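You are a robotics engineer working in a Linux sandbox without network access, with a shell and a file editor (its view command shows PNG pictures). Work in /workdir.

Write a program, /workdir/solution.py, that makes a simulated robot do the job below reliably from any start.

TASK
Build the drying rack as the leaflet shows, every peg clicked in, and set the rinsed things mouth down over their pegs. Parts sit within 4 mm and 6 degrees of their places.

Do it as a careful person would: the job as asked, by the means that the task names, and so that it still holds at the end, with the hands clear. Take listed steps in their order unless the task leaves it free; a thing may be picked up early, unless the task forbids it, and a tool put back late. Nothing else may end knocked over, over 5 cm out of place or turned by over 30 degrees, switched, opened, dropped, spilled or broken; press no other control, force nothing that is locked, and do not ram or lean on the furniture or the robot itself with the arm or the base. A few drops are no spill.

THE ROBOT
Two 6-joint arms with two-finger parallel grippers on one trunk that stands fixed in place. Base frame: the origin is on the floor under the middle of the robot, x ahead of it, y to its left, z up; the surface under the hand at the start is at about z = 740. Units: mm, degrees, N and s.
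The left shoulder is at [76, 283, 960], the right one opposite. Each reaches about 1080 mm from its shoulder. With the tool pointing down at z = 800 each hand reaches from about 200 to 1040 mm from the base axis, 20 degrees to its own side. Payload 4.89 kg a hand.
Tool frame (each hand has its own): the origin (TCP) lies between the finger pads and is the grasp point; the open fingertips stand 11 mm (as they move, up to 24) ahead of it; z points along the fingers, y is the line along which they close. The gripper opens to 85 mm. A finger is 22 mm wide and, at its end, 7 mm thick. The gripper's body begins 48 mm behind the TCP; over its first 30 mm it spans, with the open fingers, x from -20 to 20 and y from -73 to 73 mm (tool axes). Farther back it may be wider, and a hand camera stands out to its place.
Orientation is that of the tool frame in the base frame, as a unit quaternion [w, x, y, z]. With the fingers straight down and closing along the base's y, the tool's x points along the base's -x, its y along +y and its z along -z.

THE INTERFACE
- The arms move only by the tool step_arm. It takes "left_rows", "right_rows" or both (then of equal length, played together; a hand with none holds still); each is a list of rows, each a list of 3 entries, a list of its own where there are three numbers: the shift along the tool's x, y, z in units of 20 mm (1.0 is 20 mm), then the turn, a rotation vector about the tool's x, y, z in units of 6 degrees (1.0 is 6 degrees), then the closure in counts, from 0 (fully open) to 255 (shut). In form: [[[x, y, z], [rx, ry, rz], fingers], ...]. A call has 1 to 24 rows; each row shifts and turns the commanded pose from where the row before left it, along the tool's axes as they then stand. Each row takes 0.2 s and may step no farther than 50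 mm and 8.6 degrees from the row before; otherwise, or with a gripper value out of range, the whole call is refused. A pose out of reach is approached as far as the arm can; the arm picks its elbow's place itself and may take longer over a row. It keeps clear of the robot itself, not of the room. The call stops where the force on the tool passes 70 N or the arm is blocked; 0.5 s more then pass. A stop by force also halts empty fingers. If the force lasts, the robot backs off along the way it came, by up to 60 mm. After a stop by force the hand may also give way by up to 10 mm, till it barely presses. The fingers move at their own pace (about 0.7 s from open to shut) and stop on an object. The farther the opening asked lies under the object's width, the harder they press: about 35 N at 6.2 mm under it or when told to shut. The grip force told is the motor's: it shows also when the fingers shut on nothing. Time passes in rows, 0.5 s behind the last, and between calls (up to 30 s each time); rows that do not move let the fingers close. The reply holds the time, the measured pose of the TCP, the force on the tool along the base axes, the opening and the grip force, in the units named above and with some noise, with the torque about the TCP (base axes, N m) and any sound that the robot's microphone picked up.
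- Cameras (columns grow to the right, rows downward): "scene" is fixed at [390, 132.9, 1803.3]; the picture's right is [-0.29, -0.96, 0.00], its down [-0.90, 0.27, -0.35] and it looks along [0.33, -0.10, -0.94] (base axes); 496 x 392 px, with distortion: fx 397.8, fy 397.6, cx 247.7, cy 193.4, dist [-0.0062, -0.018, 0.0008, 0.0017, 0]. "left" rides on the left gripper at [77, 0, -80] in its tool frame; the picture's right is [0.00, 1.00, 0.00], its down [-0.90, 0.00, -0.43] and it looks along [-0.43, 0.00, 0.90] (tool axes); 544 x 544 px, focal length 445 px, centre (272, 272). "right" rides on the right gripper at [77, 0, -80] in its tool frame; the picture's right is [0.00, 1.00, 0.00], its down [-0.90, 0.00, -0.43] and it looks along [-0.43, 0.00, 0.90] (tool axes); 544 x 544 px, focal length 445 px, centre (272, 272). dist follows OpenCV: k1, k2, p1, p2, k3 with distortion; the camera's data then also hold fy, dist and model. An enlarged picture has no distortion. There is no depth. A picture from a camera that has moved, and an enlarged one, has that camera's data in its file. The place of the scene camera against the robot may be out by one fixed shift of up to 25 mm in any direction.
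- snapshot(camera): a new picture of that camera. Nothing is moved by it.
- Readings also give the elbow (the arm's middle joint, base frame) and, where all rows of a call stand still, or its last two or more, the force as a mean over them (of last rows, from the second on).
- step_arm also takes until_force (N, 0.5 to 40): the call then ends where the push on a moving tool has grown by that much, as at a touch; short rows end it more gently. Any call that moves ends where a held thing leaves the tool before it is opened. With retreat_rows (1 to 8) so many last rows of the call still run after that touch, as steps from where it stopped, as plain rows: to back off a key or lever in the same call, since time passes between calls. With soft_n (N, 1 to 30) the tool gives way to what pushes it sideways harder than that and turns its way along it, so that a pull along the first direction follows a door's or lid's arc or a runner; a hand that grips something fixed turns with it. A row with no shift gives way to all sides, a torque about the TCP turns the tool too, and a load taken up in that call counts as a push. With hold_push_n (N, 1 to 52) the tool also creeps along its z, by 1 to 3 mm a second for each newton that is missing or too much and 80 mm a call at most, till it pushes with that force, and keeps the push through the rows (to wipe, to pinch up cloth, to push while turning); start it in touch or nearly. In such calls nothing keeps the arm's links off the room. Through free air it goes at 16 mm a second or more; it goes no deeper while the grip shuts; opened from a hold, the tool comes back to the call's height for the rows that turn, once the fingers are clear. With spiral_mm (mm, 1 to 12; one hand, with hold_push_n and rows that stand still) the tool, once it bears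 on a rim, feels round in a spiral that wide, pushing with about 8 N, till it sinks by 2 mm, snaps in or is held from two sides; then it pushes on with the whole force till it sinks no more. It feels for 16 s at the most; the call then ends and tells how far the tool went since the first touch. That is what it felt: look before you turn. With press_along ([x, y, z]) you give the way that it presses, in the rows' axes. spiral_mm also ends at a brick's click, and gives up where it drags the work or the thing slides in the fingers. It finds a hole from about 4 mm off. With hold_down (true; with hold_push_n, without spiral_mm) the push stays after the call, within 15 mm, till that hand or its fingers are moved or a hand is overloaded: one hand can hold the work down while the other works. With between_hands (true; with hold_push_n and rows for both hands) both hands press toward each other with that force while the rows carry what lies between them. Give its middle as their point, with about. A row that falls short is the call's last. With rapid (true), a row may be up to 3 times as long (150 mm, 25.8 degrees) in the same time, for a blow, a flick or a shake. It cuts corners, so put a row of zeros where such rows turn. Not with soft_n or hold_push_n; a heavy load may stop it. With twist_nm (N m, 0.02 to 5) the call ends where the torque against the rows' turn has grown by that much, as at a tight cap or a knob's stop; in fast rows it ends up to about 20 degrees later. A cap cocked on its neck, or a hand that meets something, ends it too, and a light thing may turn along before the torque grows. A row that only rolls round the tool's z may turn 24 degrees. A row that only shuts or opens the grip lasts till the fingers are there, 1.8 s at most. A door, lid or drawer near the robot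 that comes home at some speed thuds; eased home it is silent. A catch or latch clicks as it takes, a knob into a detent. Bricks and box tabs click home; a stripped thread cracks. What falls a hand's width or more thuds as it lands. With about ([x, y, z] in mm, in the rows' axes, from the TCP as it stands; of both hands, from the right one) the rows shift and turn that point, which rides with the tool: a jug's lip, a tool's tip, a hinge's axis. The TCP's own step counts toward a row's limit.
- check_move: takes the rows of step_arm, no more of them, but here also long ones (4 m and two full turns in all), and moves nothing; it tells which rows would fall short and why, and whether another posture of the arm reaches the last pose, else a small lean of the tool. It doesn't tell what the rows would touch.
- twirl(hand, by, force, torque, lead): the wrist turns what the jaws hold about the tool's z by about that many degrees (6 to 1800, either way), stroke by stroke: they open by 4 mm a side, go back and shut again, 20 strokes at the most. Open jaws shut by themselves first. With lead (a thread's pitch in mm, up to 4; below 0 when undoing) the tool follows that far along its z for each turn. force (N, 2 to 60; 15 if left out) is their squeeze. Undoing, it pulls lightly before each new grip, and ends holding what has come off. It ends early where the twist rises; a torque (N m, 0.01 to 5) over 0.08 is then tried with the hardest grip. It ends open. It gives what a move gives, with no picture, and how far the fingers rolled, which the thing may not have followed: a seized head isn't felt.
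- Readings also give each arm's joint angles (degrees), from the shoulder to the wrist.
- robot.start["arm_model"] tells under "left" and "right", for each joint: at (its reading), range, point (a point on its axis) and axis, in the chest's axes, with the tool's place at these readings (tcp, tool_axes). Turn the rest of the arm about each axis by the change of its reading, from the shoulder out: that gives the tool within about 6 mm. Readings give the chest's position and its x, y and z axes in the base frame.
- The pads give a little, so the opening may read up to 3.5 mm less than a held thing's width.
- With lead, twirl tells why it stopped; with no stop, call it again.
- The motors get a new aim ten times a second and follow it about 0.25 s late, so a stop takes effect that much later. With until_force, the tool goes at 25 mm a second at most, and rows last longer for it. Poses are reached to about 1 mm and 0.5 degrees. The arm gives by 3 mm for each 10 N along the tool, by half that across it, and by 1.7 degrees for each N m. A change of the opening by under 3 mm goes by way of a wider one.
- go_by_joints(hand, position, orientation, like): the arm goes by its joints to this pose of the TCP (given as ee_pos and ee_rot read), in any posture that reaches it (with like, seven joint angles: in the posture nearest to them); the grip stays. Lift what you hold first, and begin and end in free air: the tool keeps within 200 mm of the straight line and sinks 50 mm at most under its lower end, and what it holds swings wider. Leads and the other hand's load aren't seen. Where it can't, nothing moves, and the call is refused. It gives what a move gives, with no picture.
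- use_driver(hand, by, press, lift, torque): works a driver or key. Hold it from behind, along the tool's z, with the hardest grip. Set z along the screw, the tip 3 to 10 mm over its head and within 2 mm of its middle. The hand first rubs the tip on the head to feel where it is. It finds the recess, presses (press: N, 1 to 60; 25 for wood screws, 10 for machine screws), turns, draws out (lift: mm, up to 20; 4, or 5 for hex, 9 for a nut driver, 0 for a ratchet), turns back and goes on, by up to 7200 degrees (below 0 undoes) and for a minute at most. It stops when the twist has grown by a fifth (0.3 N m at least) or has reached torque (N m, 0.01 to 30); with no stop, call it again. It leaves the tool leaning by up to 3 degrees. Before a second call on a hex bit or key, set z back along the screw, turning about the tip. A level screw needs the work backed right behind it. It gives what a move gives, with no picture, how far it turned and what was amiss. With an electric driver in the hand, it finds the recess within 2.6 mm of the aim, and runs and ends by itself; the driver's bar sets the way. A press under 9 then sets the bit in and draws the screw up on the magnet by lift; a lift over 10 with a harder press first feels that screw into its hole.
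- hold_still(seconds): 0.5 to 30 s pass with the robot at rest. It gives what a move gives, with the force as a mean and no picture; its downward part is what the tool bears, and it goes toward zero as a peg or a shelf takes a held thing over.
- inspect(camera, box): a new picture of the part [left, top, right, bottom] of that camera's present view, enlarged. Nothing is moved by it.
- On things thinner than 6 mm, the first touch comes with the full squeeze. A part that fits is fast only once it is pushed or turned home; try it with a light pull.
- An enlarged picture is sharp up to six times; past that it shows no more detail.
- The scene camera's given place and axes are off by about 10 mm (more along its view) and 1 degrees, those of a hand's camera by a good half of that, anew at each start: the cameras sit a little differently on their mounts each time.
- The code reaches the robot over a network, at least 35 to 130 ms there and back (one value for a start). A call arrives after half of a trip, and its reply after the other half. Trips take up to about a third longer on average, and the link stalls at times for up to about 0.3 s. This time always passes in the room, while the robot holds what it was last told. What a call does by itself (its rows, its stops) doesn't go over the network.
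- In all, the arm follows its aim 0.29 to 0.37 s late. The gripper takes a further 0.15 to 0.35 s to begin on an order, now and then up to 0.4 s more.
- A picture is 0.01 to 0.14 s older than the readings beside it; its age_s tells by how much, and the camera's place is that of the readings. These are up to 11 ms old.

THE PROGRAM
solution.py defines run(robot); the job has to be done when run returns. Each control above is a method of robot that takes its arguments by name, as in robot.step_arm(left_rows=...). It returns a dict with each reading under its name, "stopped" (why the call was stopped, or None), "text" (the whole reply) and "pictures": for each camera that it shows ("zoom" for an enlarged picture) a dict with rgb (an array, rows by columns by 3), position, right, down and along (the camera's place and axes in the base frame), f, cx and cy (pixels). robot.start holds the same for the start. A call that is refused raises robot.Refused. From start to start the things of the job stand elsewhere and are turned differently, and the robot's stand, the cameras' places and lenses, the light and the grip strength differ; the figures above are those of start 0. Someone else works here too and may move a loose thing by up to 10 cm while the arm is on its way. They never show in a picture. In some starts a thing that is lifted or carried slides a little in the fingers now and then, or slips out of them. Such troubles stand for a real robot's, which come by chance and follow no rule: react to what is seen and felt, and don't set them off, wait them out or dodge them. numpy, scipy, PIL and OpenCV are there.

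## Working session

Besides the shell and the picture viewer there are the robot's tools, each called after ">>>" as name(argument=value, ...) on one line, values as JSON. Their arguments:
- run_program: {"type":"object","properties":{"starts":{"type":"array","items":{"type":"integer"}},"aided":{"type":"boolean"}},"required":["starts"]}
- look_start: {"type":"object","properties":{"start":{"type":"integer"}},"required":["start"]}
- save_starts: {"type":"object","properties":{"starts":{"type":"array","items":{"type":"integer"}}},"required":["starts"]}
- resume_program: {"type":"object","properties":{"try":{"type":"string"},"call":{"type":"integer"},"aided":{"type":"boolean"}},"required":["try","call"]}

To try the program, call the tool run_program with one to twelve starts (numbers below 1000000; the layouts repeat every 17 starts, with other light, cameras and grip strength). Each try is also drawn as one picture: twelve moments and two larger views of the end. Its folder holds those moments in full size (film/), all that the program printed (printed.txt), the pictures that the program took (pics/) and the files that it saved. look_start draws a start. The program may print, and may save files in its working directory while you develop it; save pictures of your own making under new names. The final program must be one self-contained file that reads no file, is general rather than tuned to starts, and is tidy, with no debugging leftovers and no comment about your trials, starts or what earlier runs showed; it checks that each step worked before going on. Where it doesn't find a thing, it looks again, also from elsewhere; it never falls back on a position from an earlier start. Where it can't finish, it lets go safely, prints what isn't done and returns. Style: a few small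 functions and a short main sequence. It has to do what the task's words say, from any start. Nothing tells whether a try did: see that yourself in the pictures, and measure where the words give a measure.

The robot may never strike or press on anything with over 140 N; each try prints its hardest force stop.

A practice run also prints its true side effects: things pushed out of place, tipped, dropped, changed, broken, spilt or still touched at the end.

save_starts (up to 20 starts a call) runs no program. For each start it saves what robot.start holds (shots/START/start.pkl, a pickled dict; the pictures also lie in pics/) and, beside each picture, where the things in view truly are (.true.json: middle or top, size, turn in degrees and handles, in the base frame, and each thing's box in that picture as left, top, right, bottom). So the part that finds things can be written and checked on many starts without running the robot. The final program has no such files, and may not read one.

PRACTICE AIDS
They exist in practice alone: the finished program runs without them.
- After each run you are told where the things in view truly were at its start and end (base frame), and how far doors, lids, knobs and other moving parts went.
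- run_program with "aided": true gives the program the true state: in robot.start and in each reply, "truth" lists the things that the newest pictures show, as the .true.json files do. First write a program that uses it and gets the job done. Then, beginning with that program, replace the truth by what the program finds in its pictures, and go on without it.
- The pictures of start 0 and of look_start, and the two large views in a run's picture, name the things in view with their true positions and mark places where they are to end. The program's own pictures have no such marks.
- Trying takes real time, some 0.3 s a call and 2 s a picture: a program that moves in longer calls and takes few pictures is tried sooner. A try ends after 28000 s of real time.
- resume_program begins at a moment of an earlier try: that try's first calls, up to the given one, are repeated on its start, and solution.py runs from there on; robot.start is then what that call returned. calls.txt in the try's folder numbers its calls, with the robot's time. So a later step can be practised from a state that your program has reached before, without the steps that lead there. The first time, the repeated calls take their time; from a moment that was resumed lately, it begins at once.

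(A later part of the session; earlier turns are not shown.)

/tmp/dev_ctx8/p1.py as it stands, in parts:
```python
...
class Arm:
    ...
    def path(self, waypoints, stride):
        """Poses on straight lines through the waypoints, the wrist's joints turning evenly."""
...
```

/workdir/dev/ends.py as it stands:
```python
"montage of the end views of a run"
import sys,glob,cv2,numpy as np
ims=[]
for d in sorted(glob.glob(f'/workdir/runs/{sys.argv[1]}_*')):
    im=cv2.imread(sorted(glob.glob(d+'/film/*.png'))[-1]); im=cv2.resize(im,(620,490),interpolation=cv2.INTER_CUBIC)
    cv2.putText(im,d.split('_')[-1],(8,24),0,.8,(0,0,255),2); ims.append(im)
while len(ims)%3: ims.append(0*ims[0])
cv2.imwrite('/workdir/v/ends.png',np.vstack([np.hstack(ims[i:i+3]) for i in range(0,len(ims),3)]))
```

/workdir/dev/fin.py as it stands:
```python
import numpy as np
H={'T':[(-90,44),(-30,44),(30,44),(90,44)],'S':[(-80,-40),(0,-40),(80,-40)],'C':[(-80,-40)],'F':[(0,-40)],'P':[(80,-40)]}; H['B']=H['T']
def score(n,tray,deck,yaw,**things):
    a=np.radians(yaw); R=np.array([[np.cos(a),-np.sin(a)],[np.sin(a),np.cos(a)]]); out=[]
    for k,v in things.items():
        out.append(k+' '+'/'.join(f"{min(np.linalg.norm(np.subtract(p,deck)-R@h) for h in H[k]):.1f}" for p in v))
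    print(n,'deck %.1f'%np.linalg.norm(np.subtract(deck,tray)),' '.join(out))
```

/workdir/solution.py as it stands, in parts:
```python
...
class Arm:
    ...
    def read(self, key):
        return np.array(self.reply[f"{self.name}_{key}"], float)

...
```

View /workdir/v/ends.png

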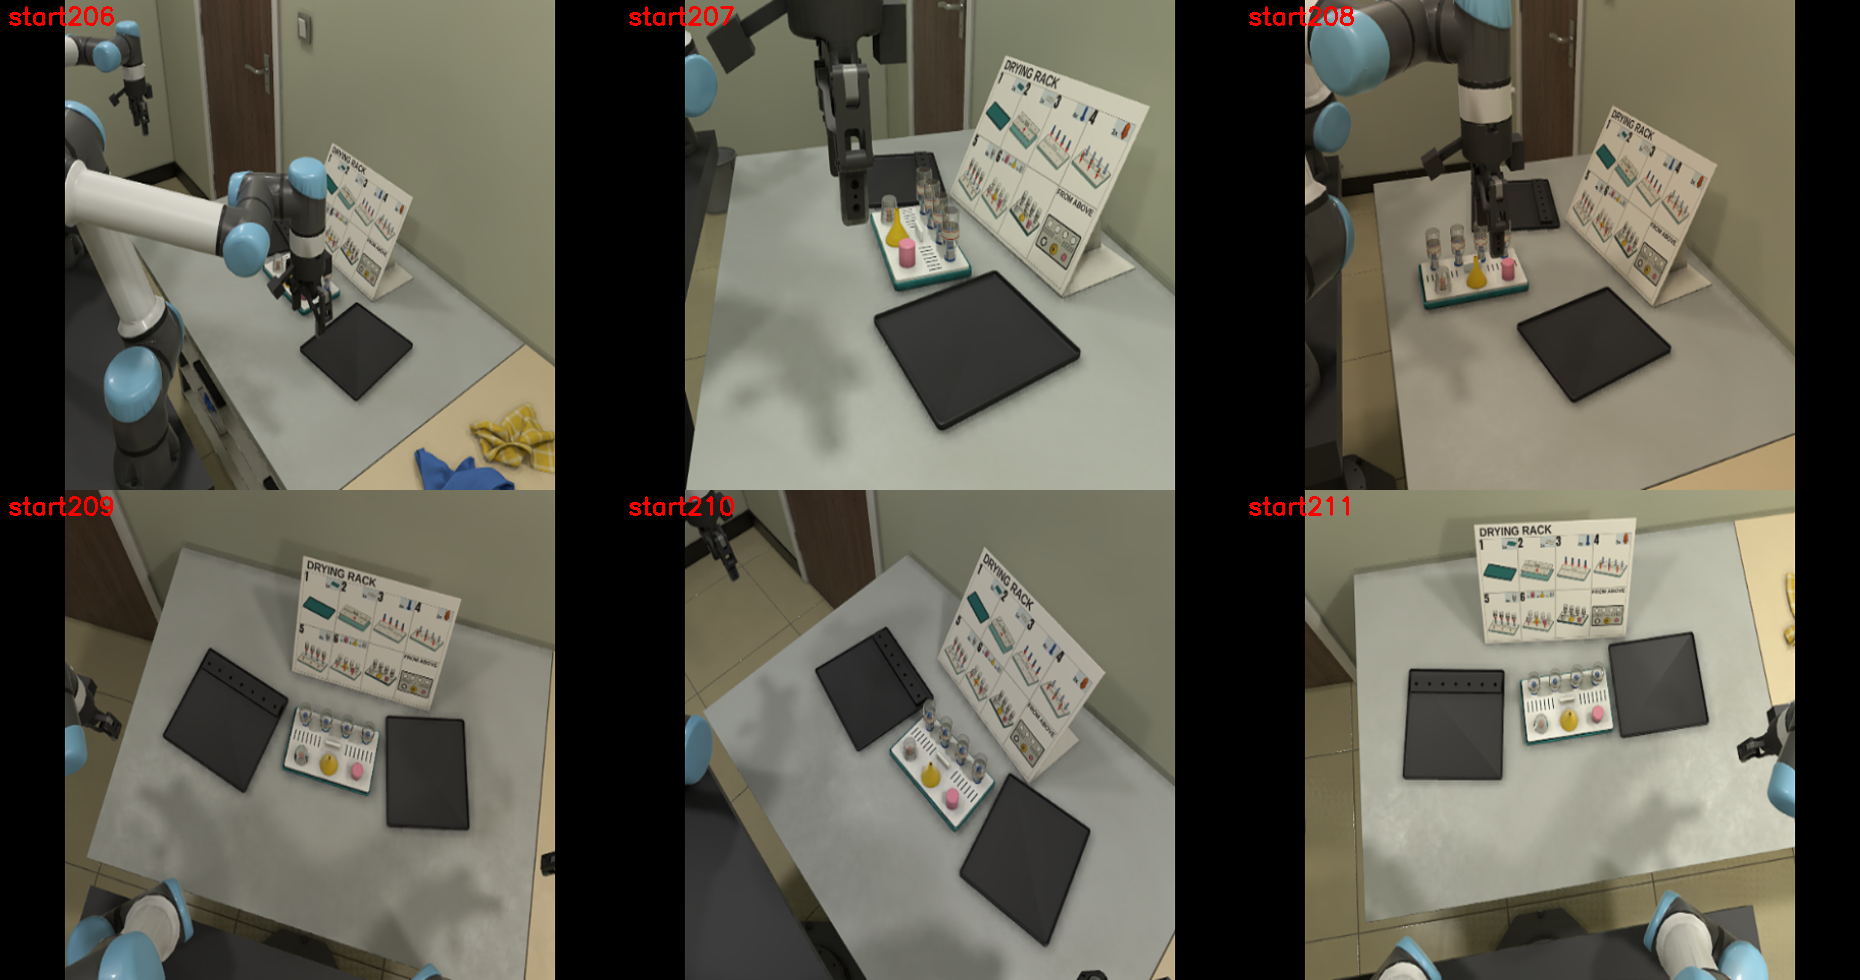

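>>> run_program(starts=[212,213,214,215,216])

```text
start 212: the program ran to its end; ended at 1360 s after 785 calls; force stops 0; side effects: none; picture: runs/039_start212/film.png
truly, at the start (base frame, mm): drip tray middle [615.0, -88.0, 748.0], turned -90.0 degrees; peg deck middle [619.0, 349.0, 765.0], turned 86.0 degrees; rinsed bottle middle [416.0, -217.0, 780.0], turned -44.0 degrees; rinsed bottle middle [803.0, -397.0, 780.0], turned -125.0 degrees; rinsed bottle middle [564.0, -389.0, 784.0], turned 67.0 degrees; rinsed bottle middle [604.0, -287.0, 784.0], turned -136.0 degrees; measuring cup middle [482.0, -92.0, 761.0], turned -163.0 degrees; yellow funnel middle [489.0, -481.0, 772.0], turned -159.0 degrees; lens pot middle [661.0, -360.0, 762.0], turned 99.0 degrees; tall peg middle [833.0, 275.0, 749.0], turned 48.0 degrees; tall peg middle [827.0, 364.0, 771.0], turned -81.0 degrees; tall peg middle [824.0, 244.0, 771.0], turned 94.0 degrees; short peg middle [841.0, 326.0, 756.0], turned 63.0 degrees; short peg middle [722.0, 44.0, 756.0], turned -101.0 degrees; short peg middle [807.0, 156.0, 756.0], turned 28.0 degrees; job tray middle [636.0, 217.0, 749.0], turned -102.0 degrees
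truly, at the end (base frame, mm): drip tray middle [615.0, -89.0, 748.0], turned -90.0 degrees; peg deck middle [613.0, -91.0, 763.0], turned -90.0 degrees; rinsed bottle middle [656.0, -1.0, 804.0], turned 104.0 degrees; rinsed bottle middle [657.0, -182.0, 804.0], turned -24.0 degrees; rinsed bottle middle [657.0, -62.0, 804.0], turned 142.0 degrees; rinsed bottle middle [657.0, -122.0, 804.0], turned -4.0 degrees; measuring cup middle [572.0, -10.0, 781.0], turned -117.0 degrees; yellow funnel middle [574.0, -91.0, 788.0], turned -108.0 degrees; lens pot middle [572.0, -171.0, 778.0], turned -49.0 degrees; tall peg middle [657.0, -181.0, 783.0], turned -2.0 degrees; tall peg middle [657.0, -1.0, 783.0], turned -20.0 degrees; tall peg middle [657.0, -121.0, 783.0], turned -121.0 degrees; tall peg middle [657.0, -61.0, 783.0], turned 64.0 degrees; short peg middle [573.0, -11.0, 768.0], turned -100.0 degrees; job tray middle [569.0, -379.0, 746.0], turned -80.0 degrees

start 213: the program ran to its end; ended at 1445 s after 869 calls; force stops 0; side effects: none; picture: runs/039_start213/film.png
truly, at the start (base frame, mm): drip tray middle [665.0, -38.0, 748.0], turned -90.0 degrees; peg deck middle [569.0, 295.0, 765.0], turned -27.0 degrees; rinsed bottle middle [446.0, -298.0, 780.0], turned 168.0 degrees; rinsed bottle middle [722.0, -269.0, 784.0], turned 6.0 degrees; rinsed bottle middle [645.0, -345.0, 784.0], turned -172.0 degrees; rinsed bottle middle [893.0, -351.0, 780.0], turned 174.0 degrees; measuring cup middle [677.0, -496.0, 761.0], turned -56.0 degrees; yellow funnel middle [491.0, -217.0, 768.0], turned 168.0 degrees; lens pot middle [451.0, -35.0, 758.0], turned -42.0 degrees; tall peg middle [789.0, 231.0, 764.0], turned -103.0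 degrees; tall peg middle [874.0, 343.0, 771.0], turned 129.0 degrees; tall peg middle [497.0, 36.0, 771.0], turned 63.0 degrees; tall peg middle [556.0, 26.0, 771.0], turned 122.0 degrees; short peg middle [783.0, 370.0, 751.0], turned 175.0 degrees; short peg middle [771.0, 465.0, 756.0], turned 54.0 degrees; short peg middle [769.0, -85.0, 756.0], turned 37.0 degrees
truly, at the end (base frame, mm): drip tray middle [666.0, -38.0, 748.0], turned -90.0 degrees; peg deck middle [665.0, -36.0, 763.0], turned -90.0 degrees; rinsed bottle middle [710.0, 55.0, 804.0], turned -97.0 degrees; rinsed bottle middle [709.0, -65.0, 804.0], turned -146.0 degrees; rinsed bottle middle [709.0, -5.0, 804.0], turned 22.0 degrees; rinsed bottle middle [708.0, -126.0, 804.0], turned 86.0 degrees; measuring cup middle [624.0, 45.0, 781.0], turned -75.0 degrees; yellow funnel middle [624.0, -37.0, 788.0], turned 177.0 degrees; lens pot middle [625.0, -115.0, 778.0], turned 112.0 degrees; tall peg middle [709.0, -126.0, 783.0], turned -47.0 degrees; tall peg middle [709.0, -66.0, 783.0], turned 99.0 degrees; tall peg middle [709.0, 54.0, 783.0], turned 73.0 degrees; tall peg middle [709.0, -6.0, 783.0], turned 131.0 degrees; short peg middle [625.0, -116.0, 768.0], turned 4.0 degrees; short peg middle [625.0, -36.0, 768.0], turned 15.0 degrees; short peg middle [625.0, 44.0, 768.0], turned 57.0 degrees

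start 214: the program ran to its end; ended at 1427 s after 829 calls; force stops 0; side effects: none; picture: runs/039_start214/film.png
truly, at the start (base frame, mm): drip tray middle [615.0, -88.0, 748.0], turned -90.0 degrees; peg deck middle [540.0, 277.0, 765.0], turned -21.0 degrees; rinsed bottle middle [821.0, -373.0, 780.0], turned -140.0 degrees; rinsed bottle middle [721.0, -409.0, 784.0], turned -94.0 degrees; rinsed bottle middle [517.0, -557.0, 780.0], turned 8.0 degrees; rinsed bottle middle [838.0, -447.0, 780.0], turned -155.0 degrees; measuring cup middle [636.0, -321.0, 765.0], turned -97.0 degrees; yellow funnel middle [395.0, -200.0, 768.0], turned -97.0 degrees; lens pot middle [478.0, -88.0, 758.0], turned 62.0 degrees; tall peg middle [817.0, 311.0, 771.0], turned 16.0 degrees; tall peg middle [785.0, 400.0, 771.0], turned 60.0 degrees; tall peg middle [489.0, 87.0, 771.0], turned 157.0 degrees; tall peg middle [790.0, 210.0, 771.0], turned -12.0 degrees; short peg middle [844.0, 228.0, 756.0], turned -130.0 degrees; short peg middle [572.0, 95.0, 756.0], turned -144.0 degrees; short peg middle [766.0, 320.0, 751.0], turned -176.0 degrees
truly, at the end (base frame, mm): drip tray middle [615.0, -88.0, 748.0], turned -90.0 degrees; peg deck middle [615.0, -88.0, 763.0], turned -90.0 degrees; rinsed bottle middle [660.0, -118.0, 804.0], turned -31.0 degrees; rinsed bottle middle [659.0, -58.0, 804.0], turned -56.0 degrees; rinsed bottle middle [660.0, 3.0, 804.0], turned -147.0 degrees; rinsed bottle middle [658.0, -178.0, 804.0], turned 6.0 degrees; measuring cup middle [576.0, -6.0, 781.0], turned 158.0 degrees; yellow funnel middle [576.0, -89.0, 788.0], turned -77.0 degrees; lens pot middle [574.0, -168.0, 778.0], turned -2.0 degrees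; tall peg middle [659.0, -178.0, 783.0], turned -24.0 degrees; tall peg middle [659.0, -58.0, 783.0], turned 21.0 degrees; tall peg middle [659.0, 2.0, 783.0], turned 158.0 degrees; tall peg middle [659.0, -118.0, 783.0], turned -34.0 degrees; short peg middle [575.0, -8.0, 768.0], turned -153.0 degrees; short peg middle [575.0, -168.0, 768.0], turned -1.0 degrees; job tray middle [635.0, -363.0, 746.0], turned -81.0 degrees

start 215: the program ran to its end; ended at 1537 s after 887 calls; force stops 0; side effects: none; picture: runs/039_start215/film.png
truly, at the start (base frame, mm): drip tray middle [715.0, -38.0, 748.0], turned -90.0 degrees; peg deck middle [674.0, 322.0, 767.0], turned 93.0 degrees; rinsed bottle middle [590.0, -106.0, 780.0], turned -19.0 degrees; rinsed bottle middle [971.0, -351.0, 780.0], turned -131.0 degrees; rinsed bottle middle [787.0, -519.0, 780.0], turned -23.0 degrees; rinsed bottle middle [496.0, -453.0, 780.0], turned 133.0 degrees; measuring cup middle [561.0, -264.0, 761.0], turned 15.0 degrees; yellow funnel middle [582.0, 2.0, 768.0], turned -147.0 degrees; lens pot middle [846.0, -331.0, 762.0], turned -59.0 degrees; tall peg middle [946.0, 216.0, 771.0], turned -60.0 degrees; tall peg middle [837.0, 447.0, 749.0], turned 174.0 degrees; tall peg middle [914.0, 274.0, 749.0], turned 73.0 degrees; tall peg middle [828.0, -120.0, 771.0], turned 125.0 degrees; short peg middle [947.0, 313.0, 756.0], turned 1.0 degrees; short peg middle [891.0, 213.0, 756.0], turned -162.0 degrees; short peg middle [910.0, 400.0, 756.0], turned -154.0 degrees
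truly, at the end (base frame, mm): drip tray middle [715.0, -37.0, 748.0], turned -90.0 degrees; peg deck middle [714.0, -38.0, 763.0], turned -90.0 degrees; rinsed bottle middle [757.0, -8.0, 804.0], turned -101.0 degrees; rinsed bottle middle [760.0, -128.0, 804.0], turned 161.0 degrees; rinsed bottle middle [758.0, -67.0, 804.0], turned -125.0 degrees; rinsed bottle middle [757.0, 51.0, 804.0], turned 98.0 degrees; measuring cup middle [673.0, 40.0, 781.0], turned -124.0 degrees; yellow funnel middle [674.0, -39.0, 788.0], turned -157.0 degrees; lens pot middle [673.0, -118.0, 778.0], turned -63.0 degrees; tall peg middle [758.0, -8.0, 783.0], turned -24.0 degrees; tall peg middle [758.0, -68.0, 783.0], turned -149.0 degrees; tall peg middle [759.0, -128.0, 783.0], turned -69.0 degrees; tall peg middle [757.0, 52.0, 783.0], turned 136.0 degrees; short peg middle [673.0, 41.0, 768.0], turned -172.0 degrees
Trouble: stopped in row 16 (right hand): the held thing left the tool; the commanded pose is now the measured one.

start 216: the program ran to its end; ended at 1389 s after 796 calls; force stops 0; side effects: none; picture: runs/039_start216/film.png
truly, at the start (base frame, mm): drip tray middle [665.0, -188.0, 748.0], turned -90.0 degrees; peg deck middle [551.0, 156.0, 764.0], turned 77.0 degrees; rinsed bottle middle [433.0, -376.0, 780.0], turned -167.0 degrees; rinsed bottle middle [738.0, -384.0, 784.0], turned -37.0 degrees; rinsed bottle middle [966.0, -457.0, 780.0], turned -106.0 degrees; rinsed bottle middle [741.0, -509.0, 784.0], turned -54.0 degrees; measuring cup middle [873.0, -469.0, 761.0], turned -35.0 degrees; yellow funnel middle [508.0, -325.0, 768.0], turned -2.0 degrees; lens pot middle [446.0, -464.0, 758.0], turned -102.0 degrees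; tall peg middle [679.0, 44.0, 775.0], turned -176.0 degrees; tall peg middle [871.0, 60.0, 771.0], turned -73.0 degrees; tall peg middle [888.0, 138.0, 771.0], turned -45.0 degrees; tall peg middle [722.0, 278.0, 771.0], turned -55.0 degrees; short peg middle [705.0, 199.0, 760.0], turned 2.0 degrees; short peg middle [897.0, 199.0, 756.0], turned 149.0 degrees; short peg middle [579.0, 9.0, 760.0], turned -22.0 degrees
truly, at the end (base frame, mm): drip tray middle [666.0, -188.0, 748.0], turned -90.0 degrees; peg deck middle [665.0, -188.0, 763.0], turned -90.0 degrees; rinsed bottle middle [708.0, -158.0, 804.0], turned -113.0 degrees; rinsed bottle middle [708.0, -278.0, 804.0], turned 166.0 degrees; rinsed bottle middle [710.0, -218.0, 804.0], turned 64.0 degrees; measuring cup middle [624.0, -107.0, 781.0], turned 26.0 degrees; yellow funnel middle [625.0, -186.0, 788.0], turned 9.0 degrees; lens pot middle [624.0, -268.0, 778.0], turned -47.0 degrees; tall peg middle [709.0, -98.0, 783.0], turned 173.0 degrees; tall peg middle [709.0, -218.0, 783.0], turned -52.0 degrees; tall peg middle [709.0, -278.0, 783.0], turned -75.0 degrees; tall peg middle [709.0, -158.0, 783.0], turned -85.0 degrees; short peg middle [625.0, -188.0, 768.0], turned -28.0 degrees; short peg middle [625.0, -108.0, 768.0], turned -32.0 degrees; job tray middle [685.0, -463.0, 746.0], turned -78.0 degrees
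```

```bash
cd /workdir; md5sum solution.py; python3 dev/ends.py 039; python3 - <<'EOF'
exec(open('/workdir/dev/fin.py').read())
score(212,(615,-89),(613,-91),-90,B=[(656,-1),(657,-182),(657,-62),(657,-122)],C=[(572,-10)],F=[(574,-91)],P=[(572,-171)],T=[(657,-181),(657,-1),(657,-121),(657,-61)],S=[(573,-11)])
score(213,(666,-38),(665,-36),-90,B=[(710,55),(709,-65),(709,-5),(708,-126)],C=[(624,45)],F=[(624,-37)],P=[(625,-115)],T=[(709,-126),(709,-66),(709,54),(709,-6)],S=[(625,-116),(625,-36),(625,44)])
score(214,(615,-88),(615,-88),-90,B=[(660,-118),(659,-58),(660,3),(658,-178)],C=[(576,-6)],F=[(576,-89)],P=[(574,-168)],T=[(659,-178),(659,-58),(659,2),(659,-118)],S=[(575,-8),(575,-168)])
score(215,(715,-37),(714,-38),-90,B=[(757,-8),(760,-128),(758,-67),(757,51)],C=[(673,40)],F=[(674,-39)],P=[(673,-118)],T=[(758,-8),(758,-68),(759,-128),(757,52)],S=[(673,41)])
score(216,(666,-188),(665,-188),-90,B=[(708,-158),(708,-278),(710,-218)],C=[(624,-107)],F=[(625,-186)],P=[(624,-268)],T=[(709,-98),(709,-218),(709,-278),(709,-158)],S=[(625,-188),(625,-108)])
EOF
ls runs/039_start216/pics | sort -n | tail -50 | tr '\n' ' '
```

```text
ac6a0030cc825ac361a87dec73966910  solution.py
212 deck 2.8 B 1.0/1.0/1.0/1.0 C 1.4 F 1.0 P 1.0 T 0.0/0.0/0.0/0.0 S 0.0
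213 deck 2.2 B 1.4/1.0/1.0/1.0 C 1.4 F 1.4 P 1.0 T 0.0/0.0/0.0/0.0 S 0.0/0.0/0.0
214 deck 0.0 B 1.0/0.0/1.4/1.0 C 2.2 F 1.4 P 1.0 T 0.0/0.0/0.0/0.0 S 0.0/0.0
215 deck 1.4 B 1.0/2.0/1.0/1.4 C 2.2 F 1.0 P 1.0 T 0.0/0.0/1.0/1.0 S 1.4
216 deck 1.0 B 1.0/1.0/1.0 C 1.4 F 2.0 P 1.0 T 0.0/0.0/0.0/0.0 S 0.0/0.0
800_zoom.json 800_zoom.png 815_zoom.json 815_zoom.png 817_zoom.json 817_zoom.png 818_left.json 818_left.png 820_zoom.json 820_zoom.png 822_zoom.json 822_zoom.png 823_left.json 823_left.png 825_zoom.json 825_zoom.png 827_zoom.json 827_zoom.png 828_left.json 828_left.png 831_zoom.json 831_zoom.png 833_zoom.json 833_zoom.png 834_left.json 834_left.png 836_zoom.json 836_zoom.png 838_zoom.json 838_zoom.png 839_left.json 839_left.png 841_zoom.json 841_zoom.png 843_zoom.json 843_zoom.png 844_left.json 844_left.png 846_zoom.json 846_zoom.png 848_zoom.json 848_zoom.png 849_left.json 849_left.png 851_zoom.json 851_zoom.png 853_zoom.json 853_zoom.png 854_left.json 854_left.png 
```

View /workdir/v/ends.png

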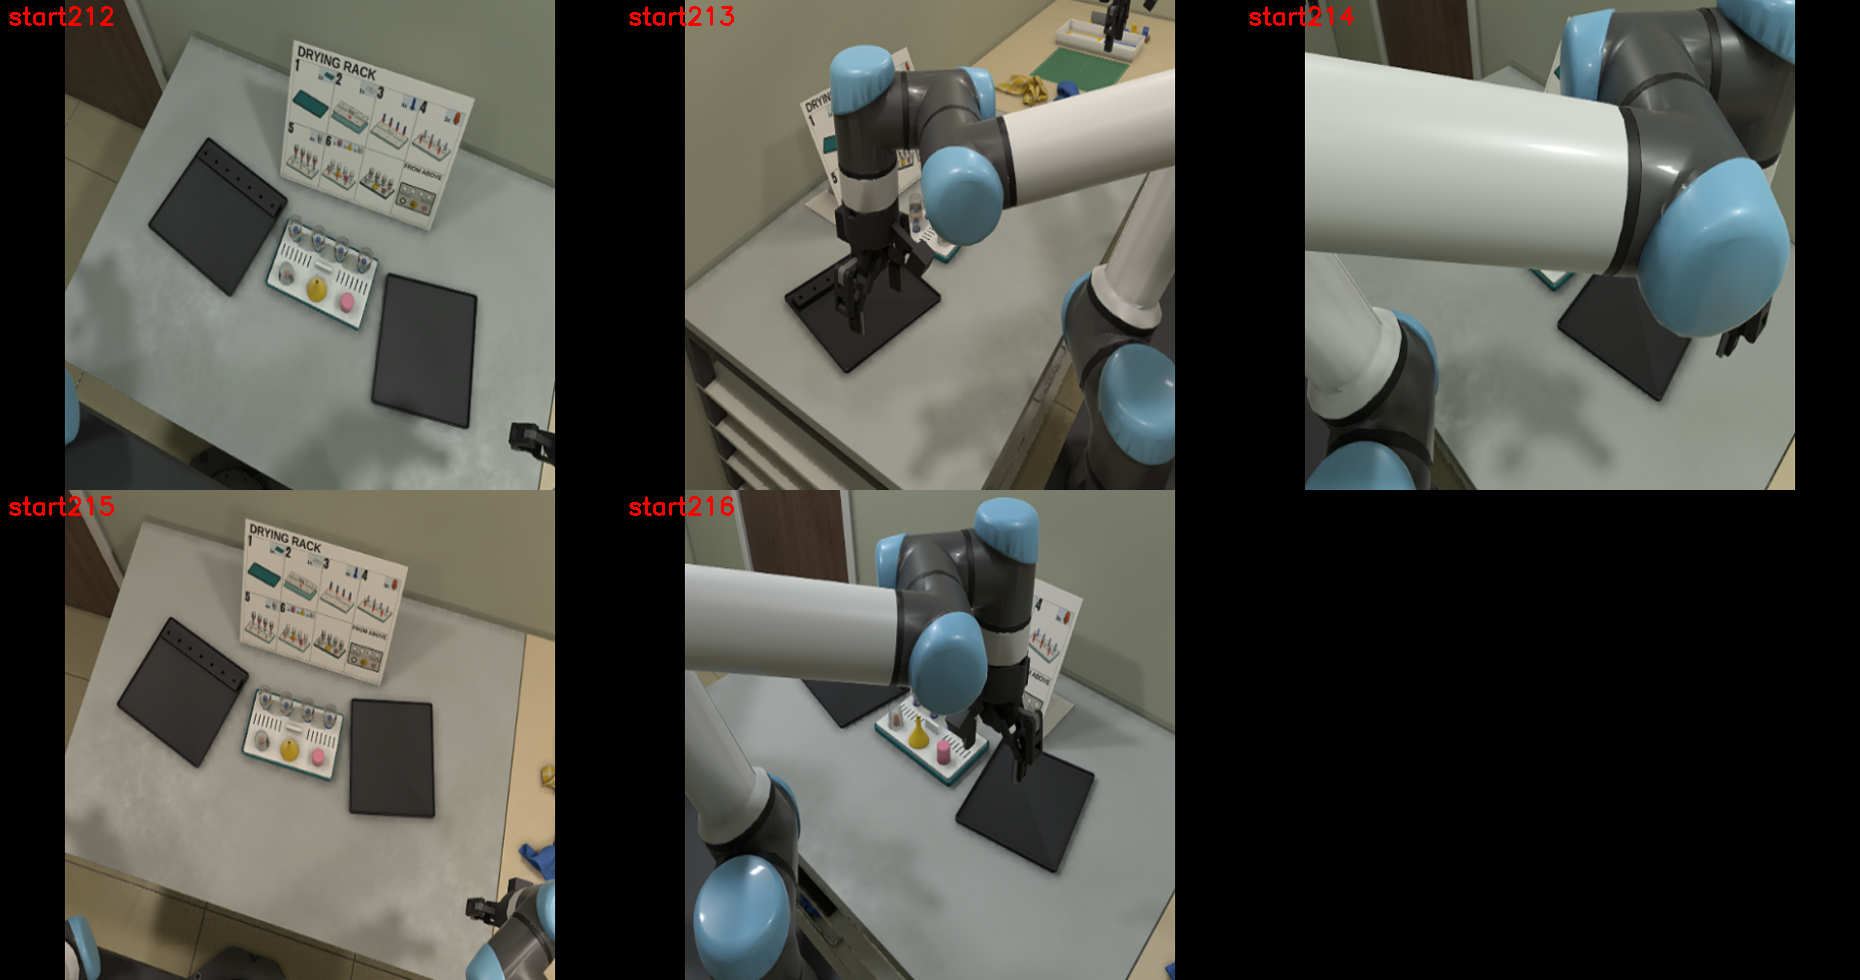

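View /workdir/runs/039_start216/film.png

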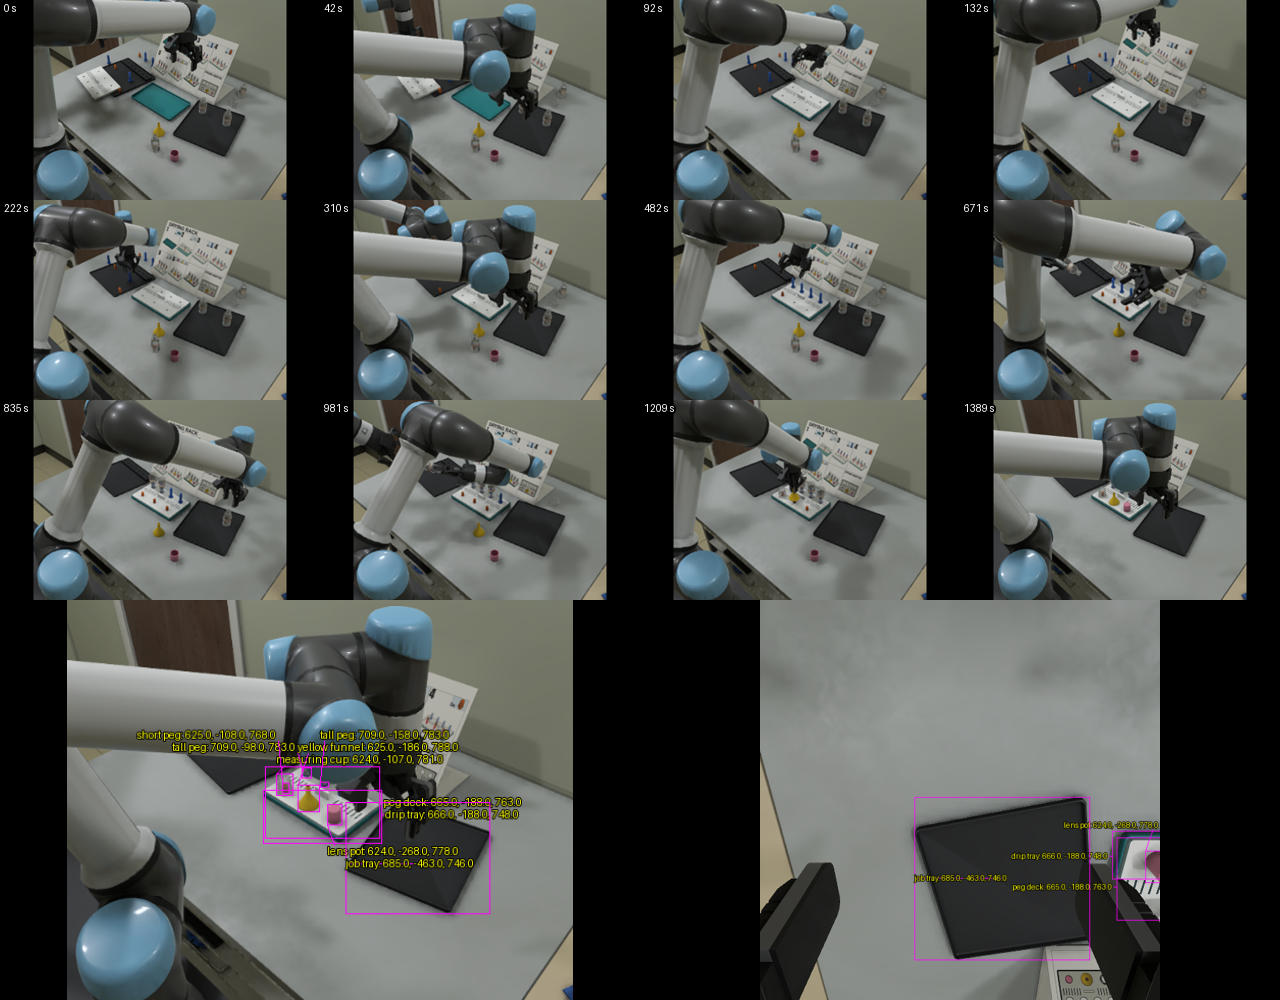

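```bash
cd /workdir; python3 - <<'EOF'
import glob,cv2,os,numpy as np
def pics(r): return sorted(glob.glob(f'runs/{r}/pics/*.png'),key=lambda f:int(os.path.basename(f).split('_')[0]))
def tile(f,lab):
    im=cv2.resize(cv2.imread(f),(460,460),interpolation=cv2.INTER_AREA); cv2.putText(im,lab+' '+os.path.basename(f),(6,20),0,.6,(0,0,255),2); return im
p=pics('039_start216'); row1=[tile(f,'216') for f in p if os.path.basename(f).split('_')[0] in('815','817','818','844')]
row2=[]
for r in ('039_start216','039_start213','039_start214','038_start206'):
    w=[f for f in pics(r) if 'zoom' not in f]; row2.append(tile(w[-2],r[-3:]))
cv2.imwrite('v/last.png',np.vstack([np.hstack(row1),np.hstack(row2)]))
EOF
```

```text
(no output)
```

View /workdir/v/last.png

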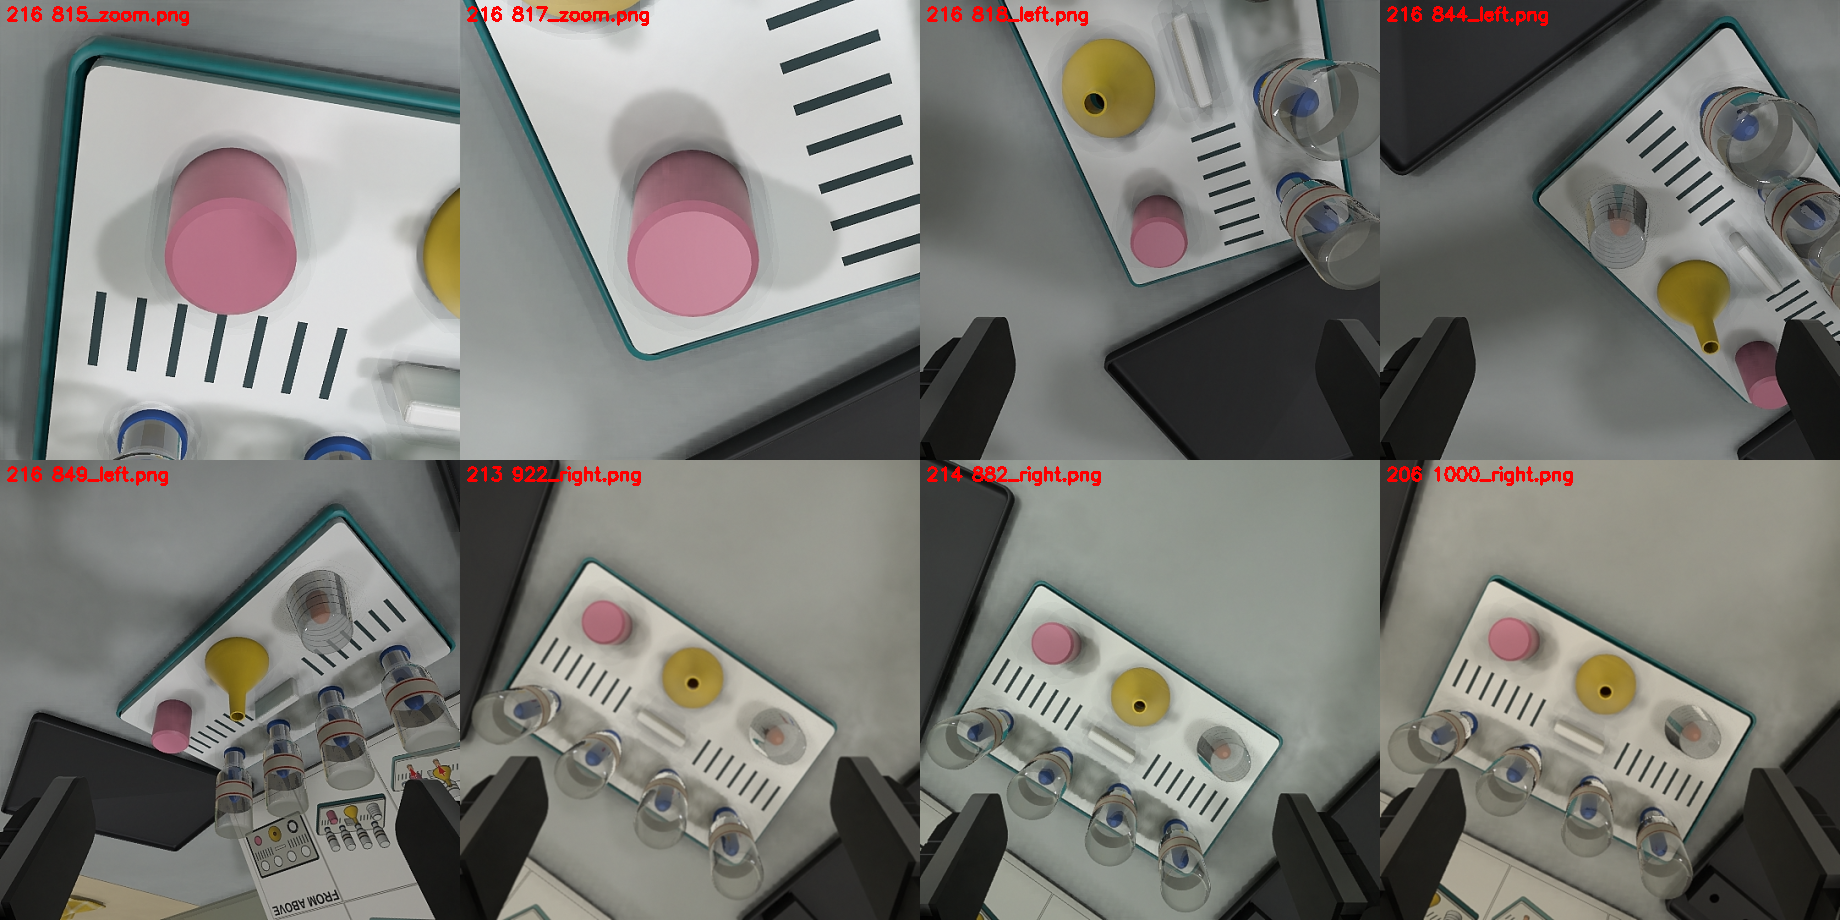

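```bash
cd /workdir; cat > /tmp/e.py <<'EOF'
import glob,cv2,os,sys,numpy as np
def pics(r): return sorted(glob.glob(f'runs/{r}/pics/*.png'),key=lambda f:int(os.path.basename(f).split('_')[0]))
def tile(f,lab):
    im=cv2.resize(cv2.imread(f),(310,310),interpolation=cv2.INTER_AREA); cv2.putText(im,lab+' '+os.path.basename(f)[:-4],(6,18),0,.55,(0,0,255),2); return im
rows=[]
for r in sys.argv[1:]:
    p=pics(r); wide=['zoom' not in f for f in p]; i=0; starts=[]
    while i<len(p):
        j=i
        while j<len(p) and wide[j]: j+=1
        if j-i>=20 and i>5: starts.append((i,j))
        i=j+1
    print(r,[(os.path.basename(p[i]),j-i) for i,j in starts])
    for i,j in starts:
        rows.append(np.hstack([tile(f,r[-3:]) for f in p[i-3:i]+p[j:j+3]]))
cv2.imwrite('v/tr.png',np.vstack(rows))
EOF
python3 /tmp/e.py 037_start201 037_start202 038_start206 038_start207 038_start211 039_start215
```

```text
037_start201 [('556_right.png', 24), ('848_right.png', 24)]
037_start202 [('741_right.png', 24)]
038_start206 [('479_right.png', 24), ('536_right.png', 24)]
038_start207 []
038_start211 [('157_right.png', 24)]
039_start215 [('808_right.png', 24)]
```

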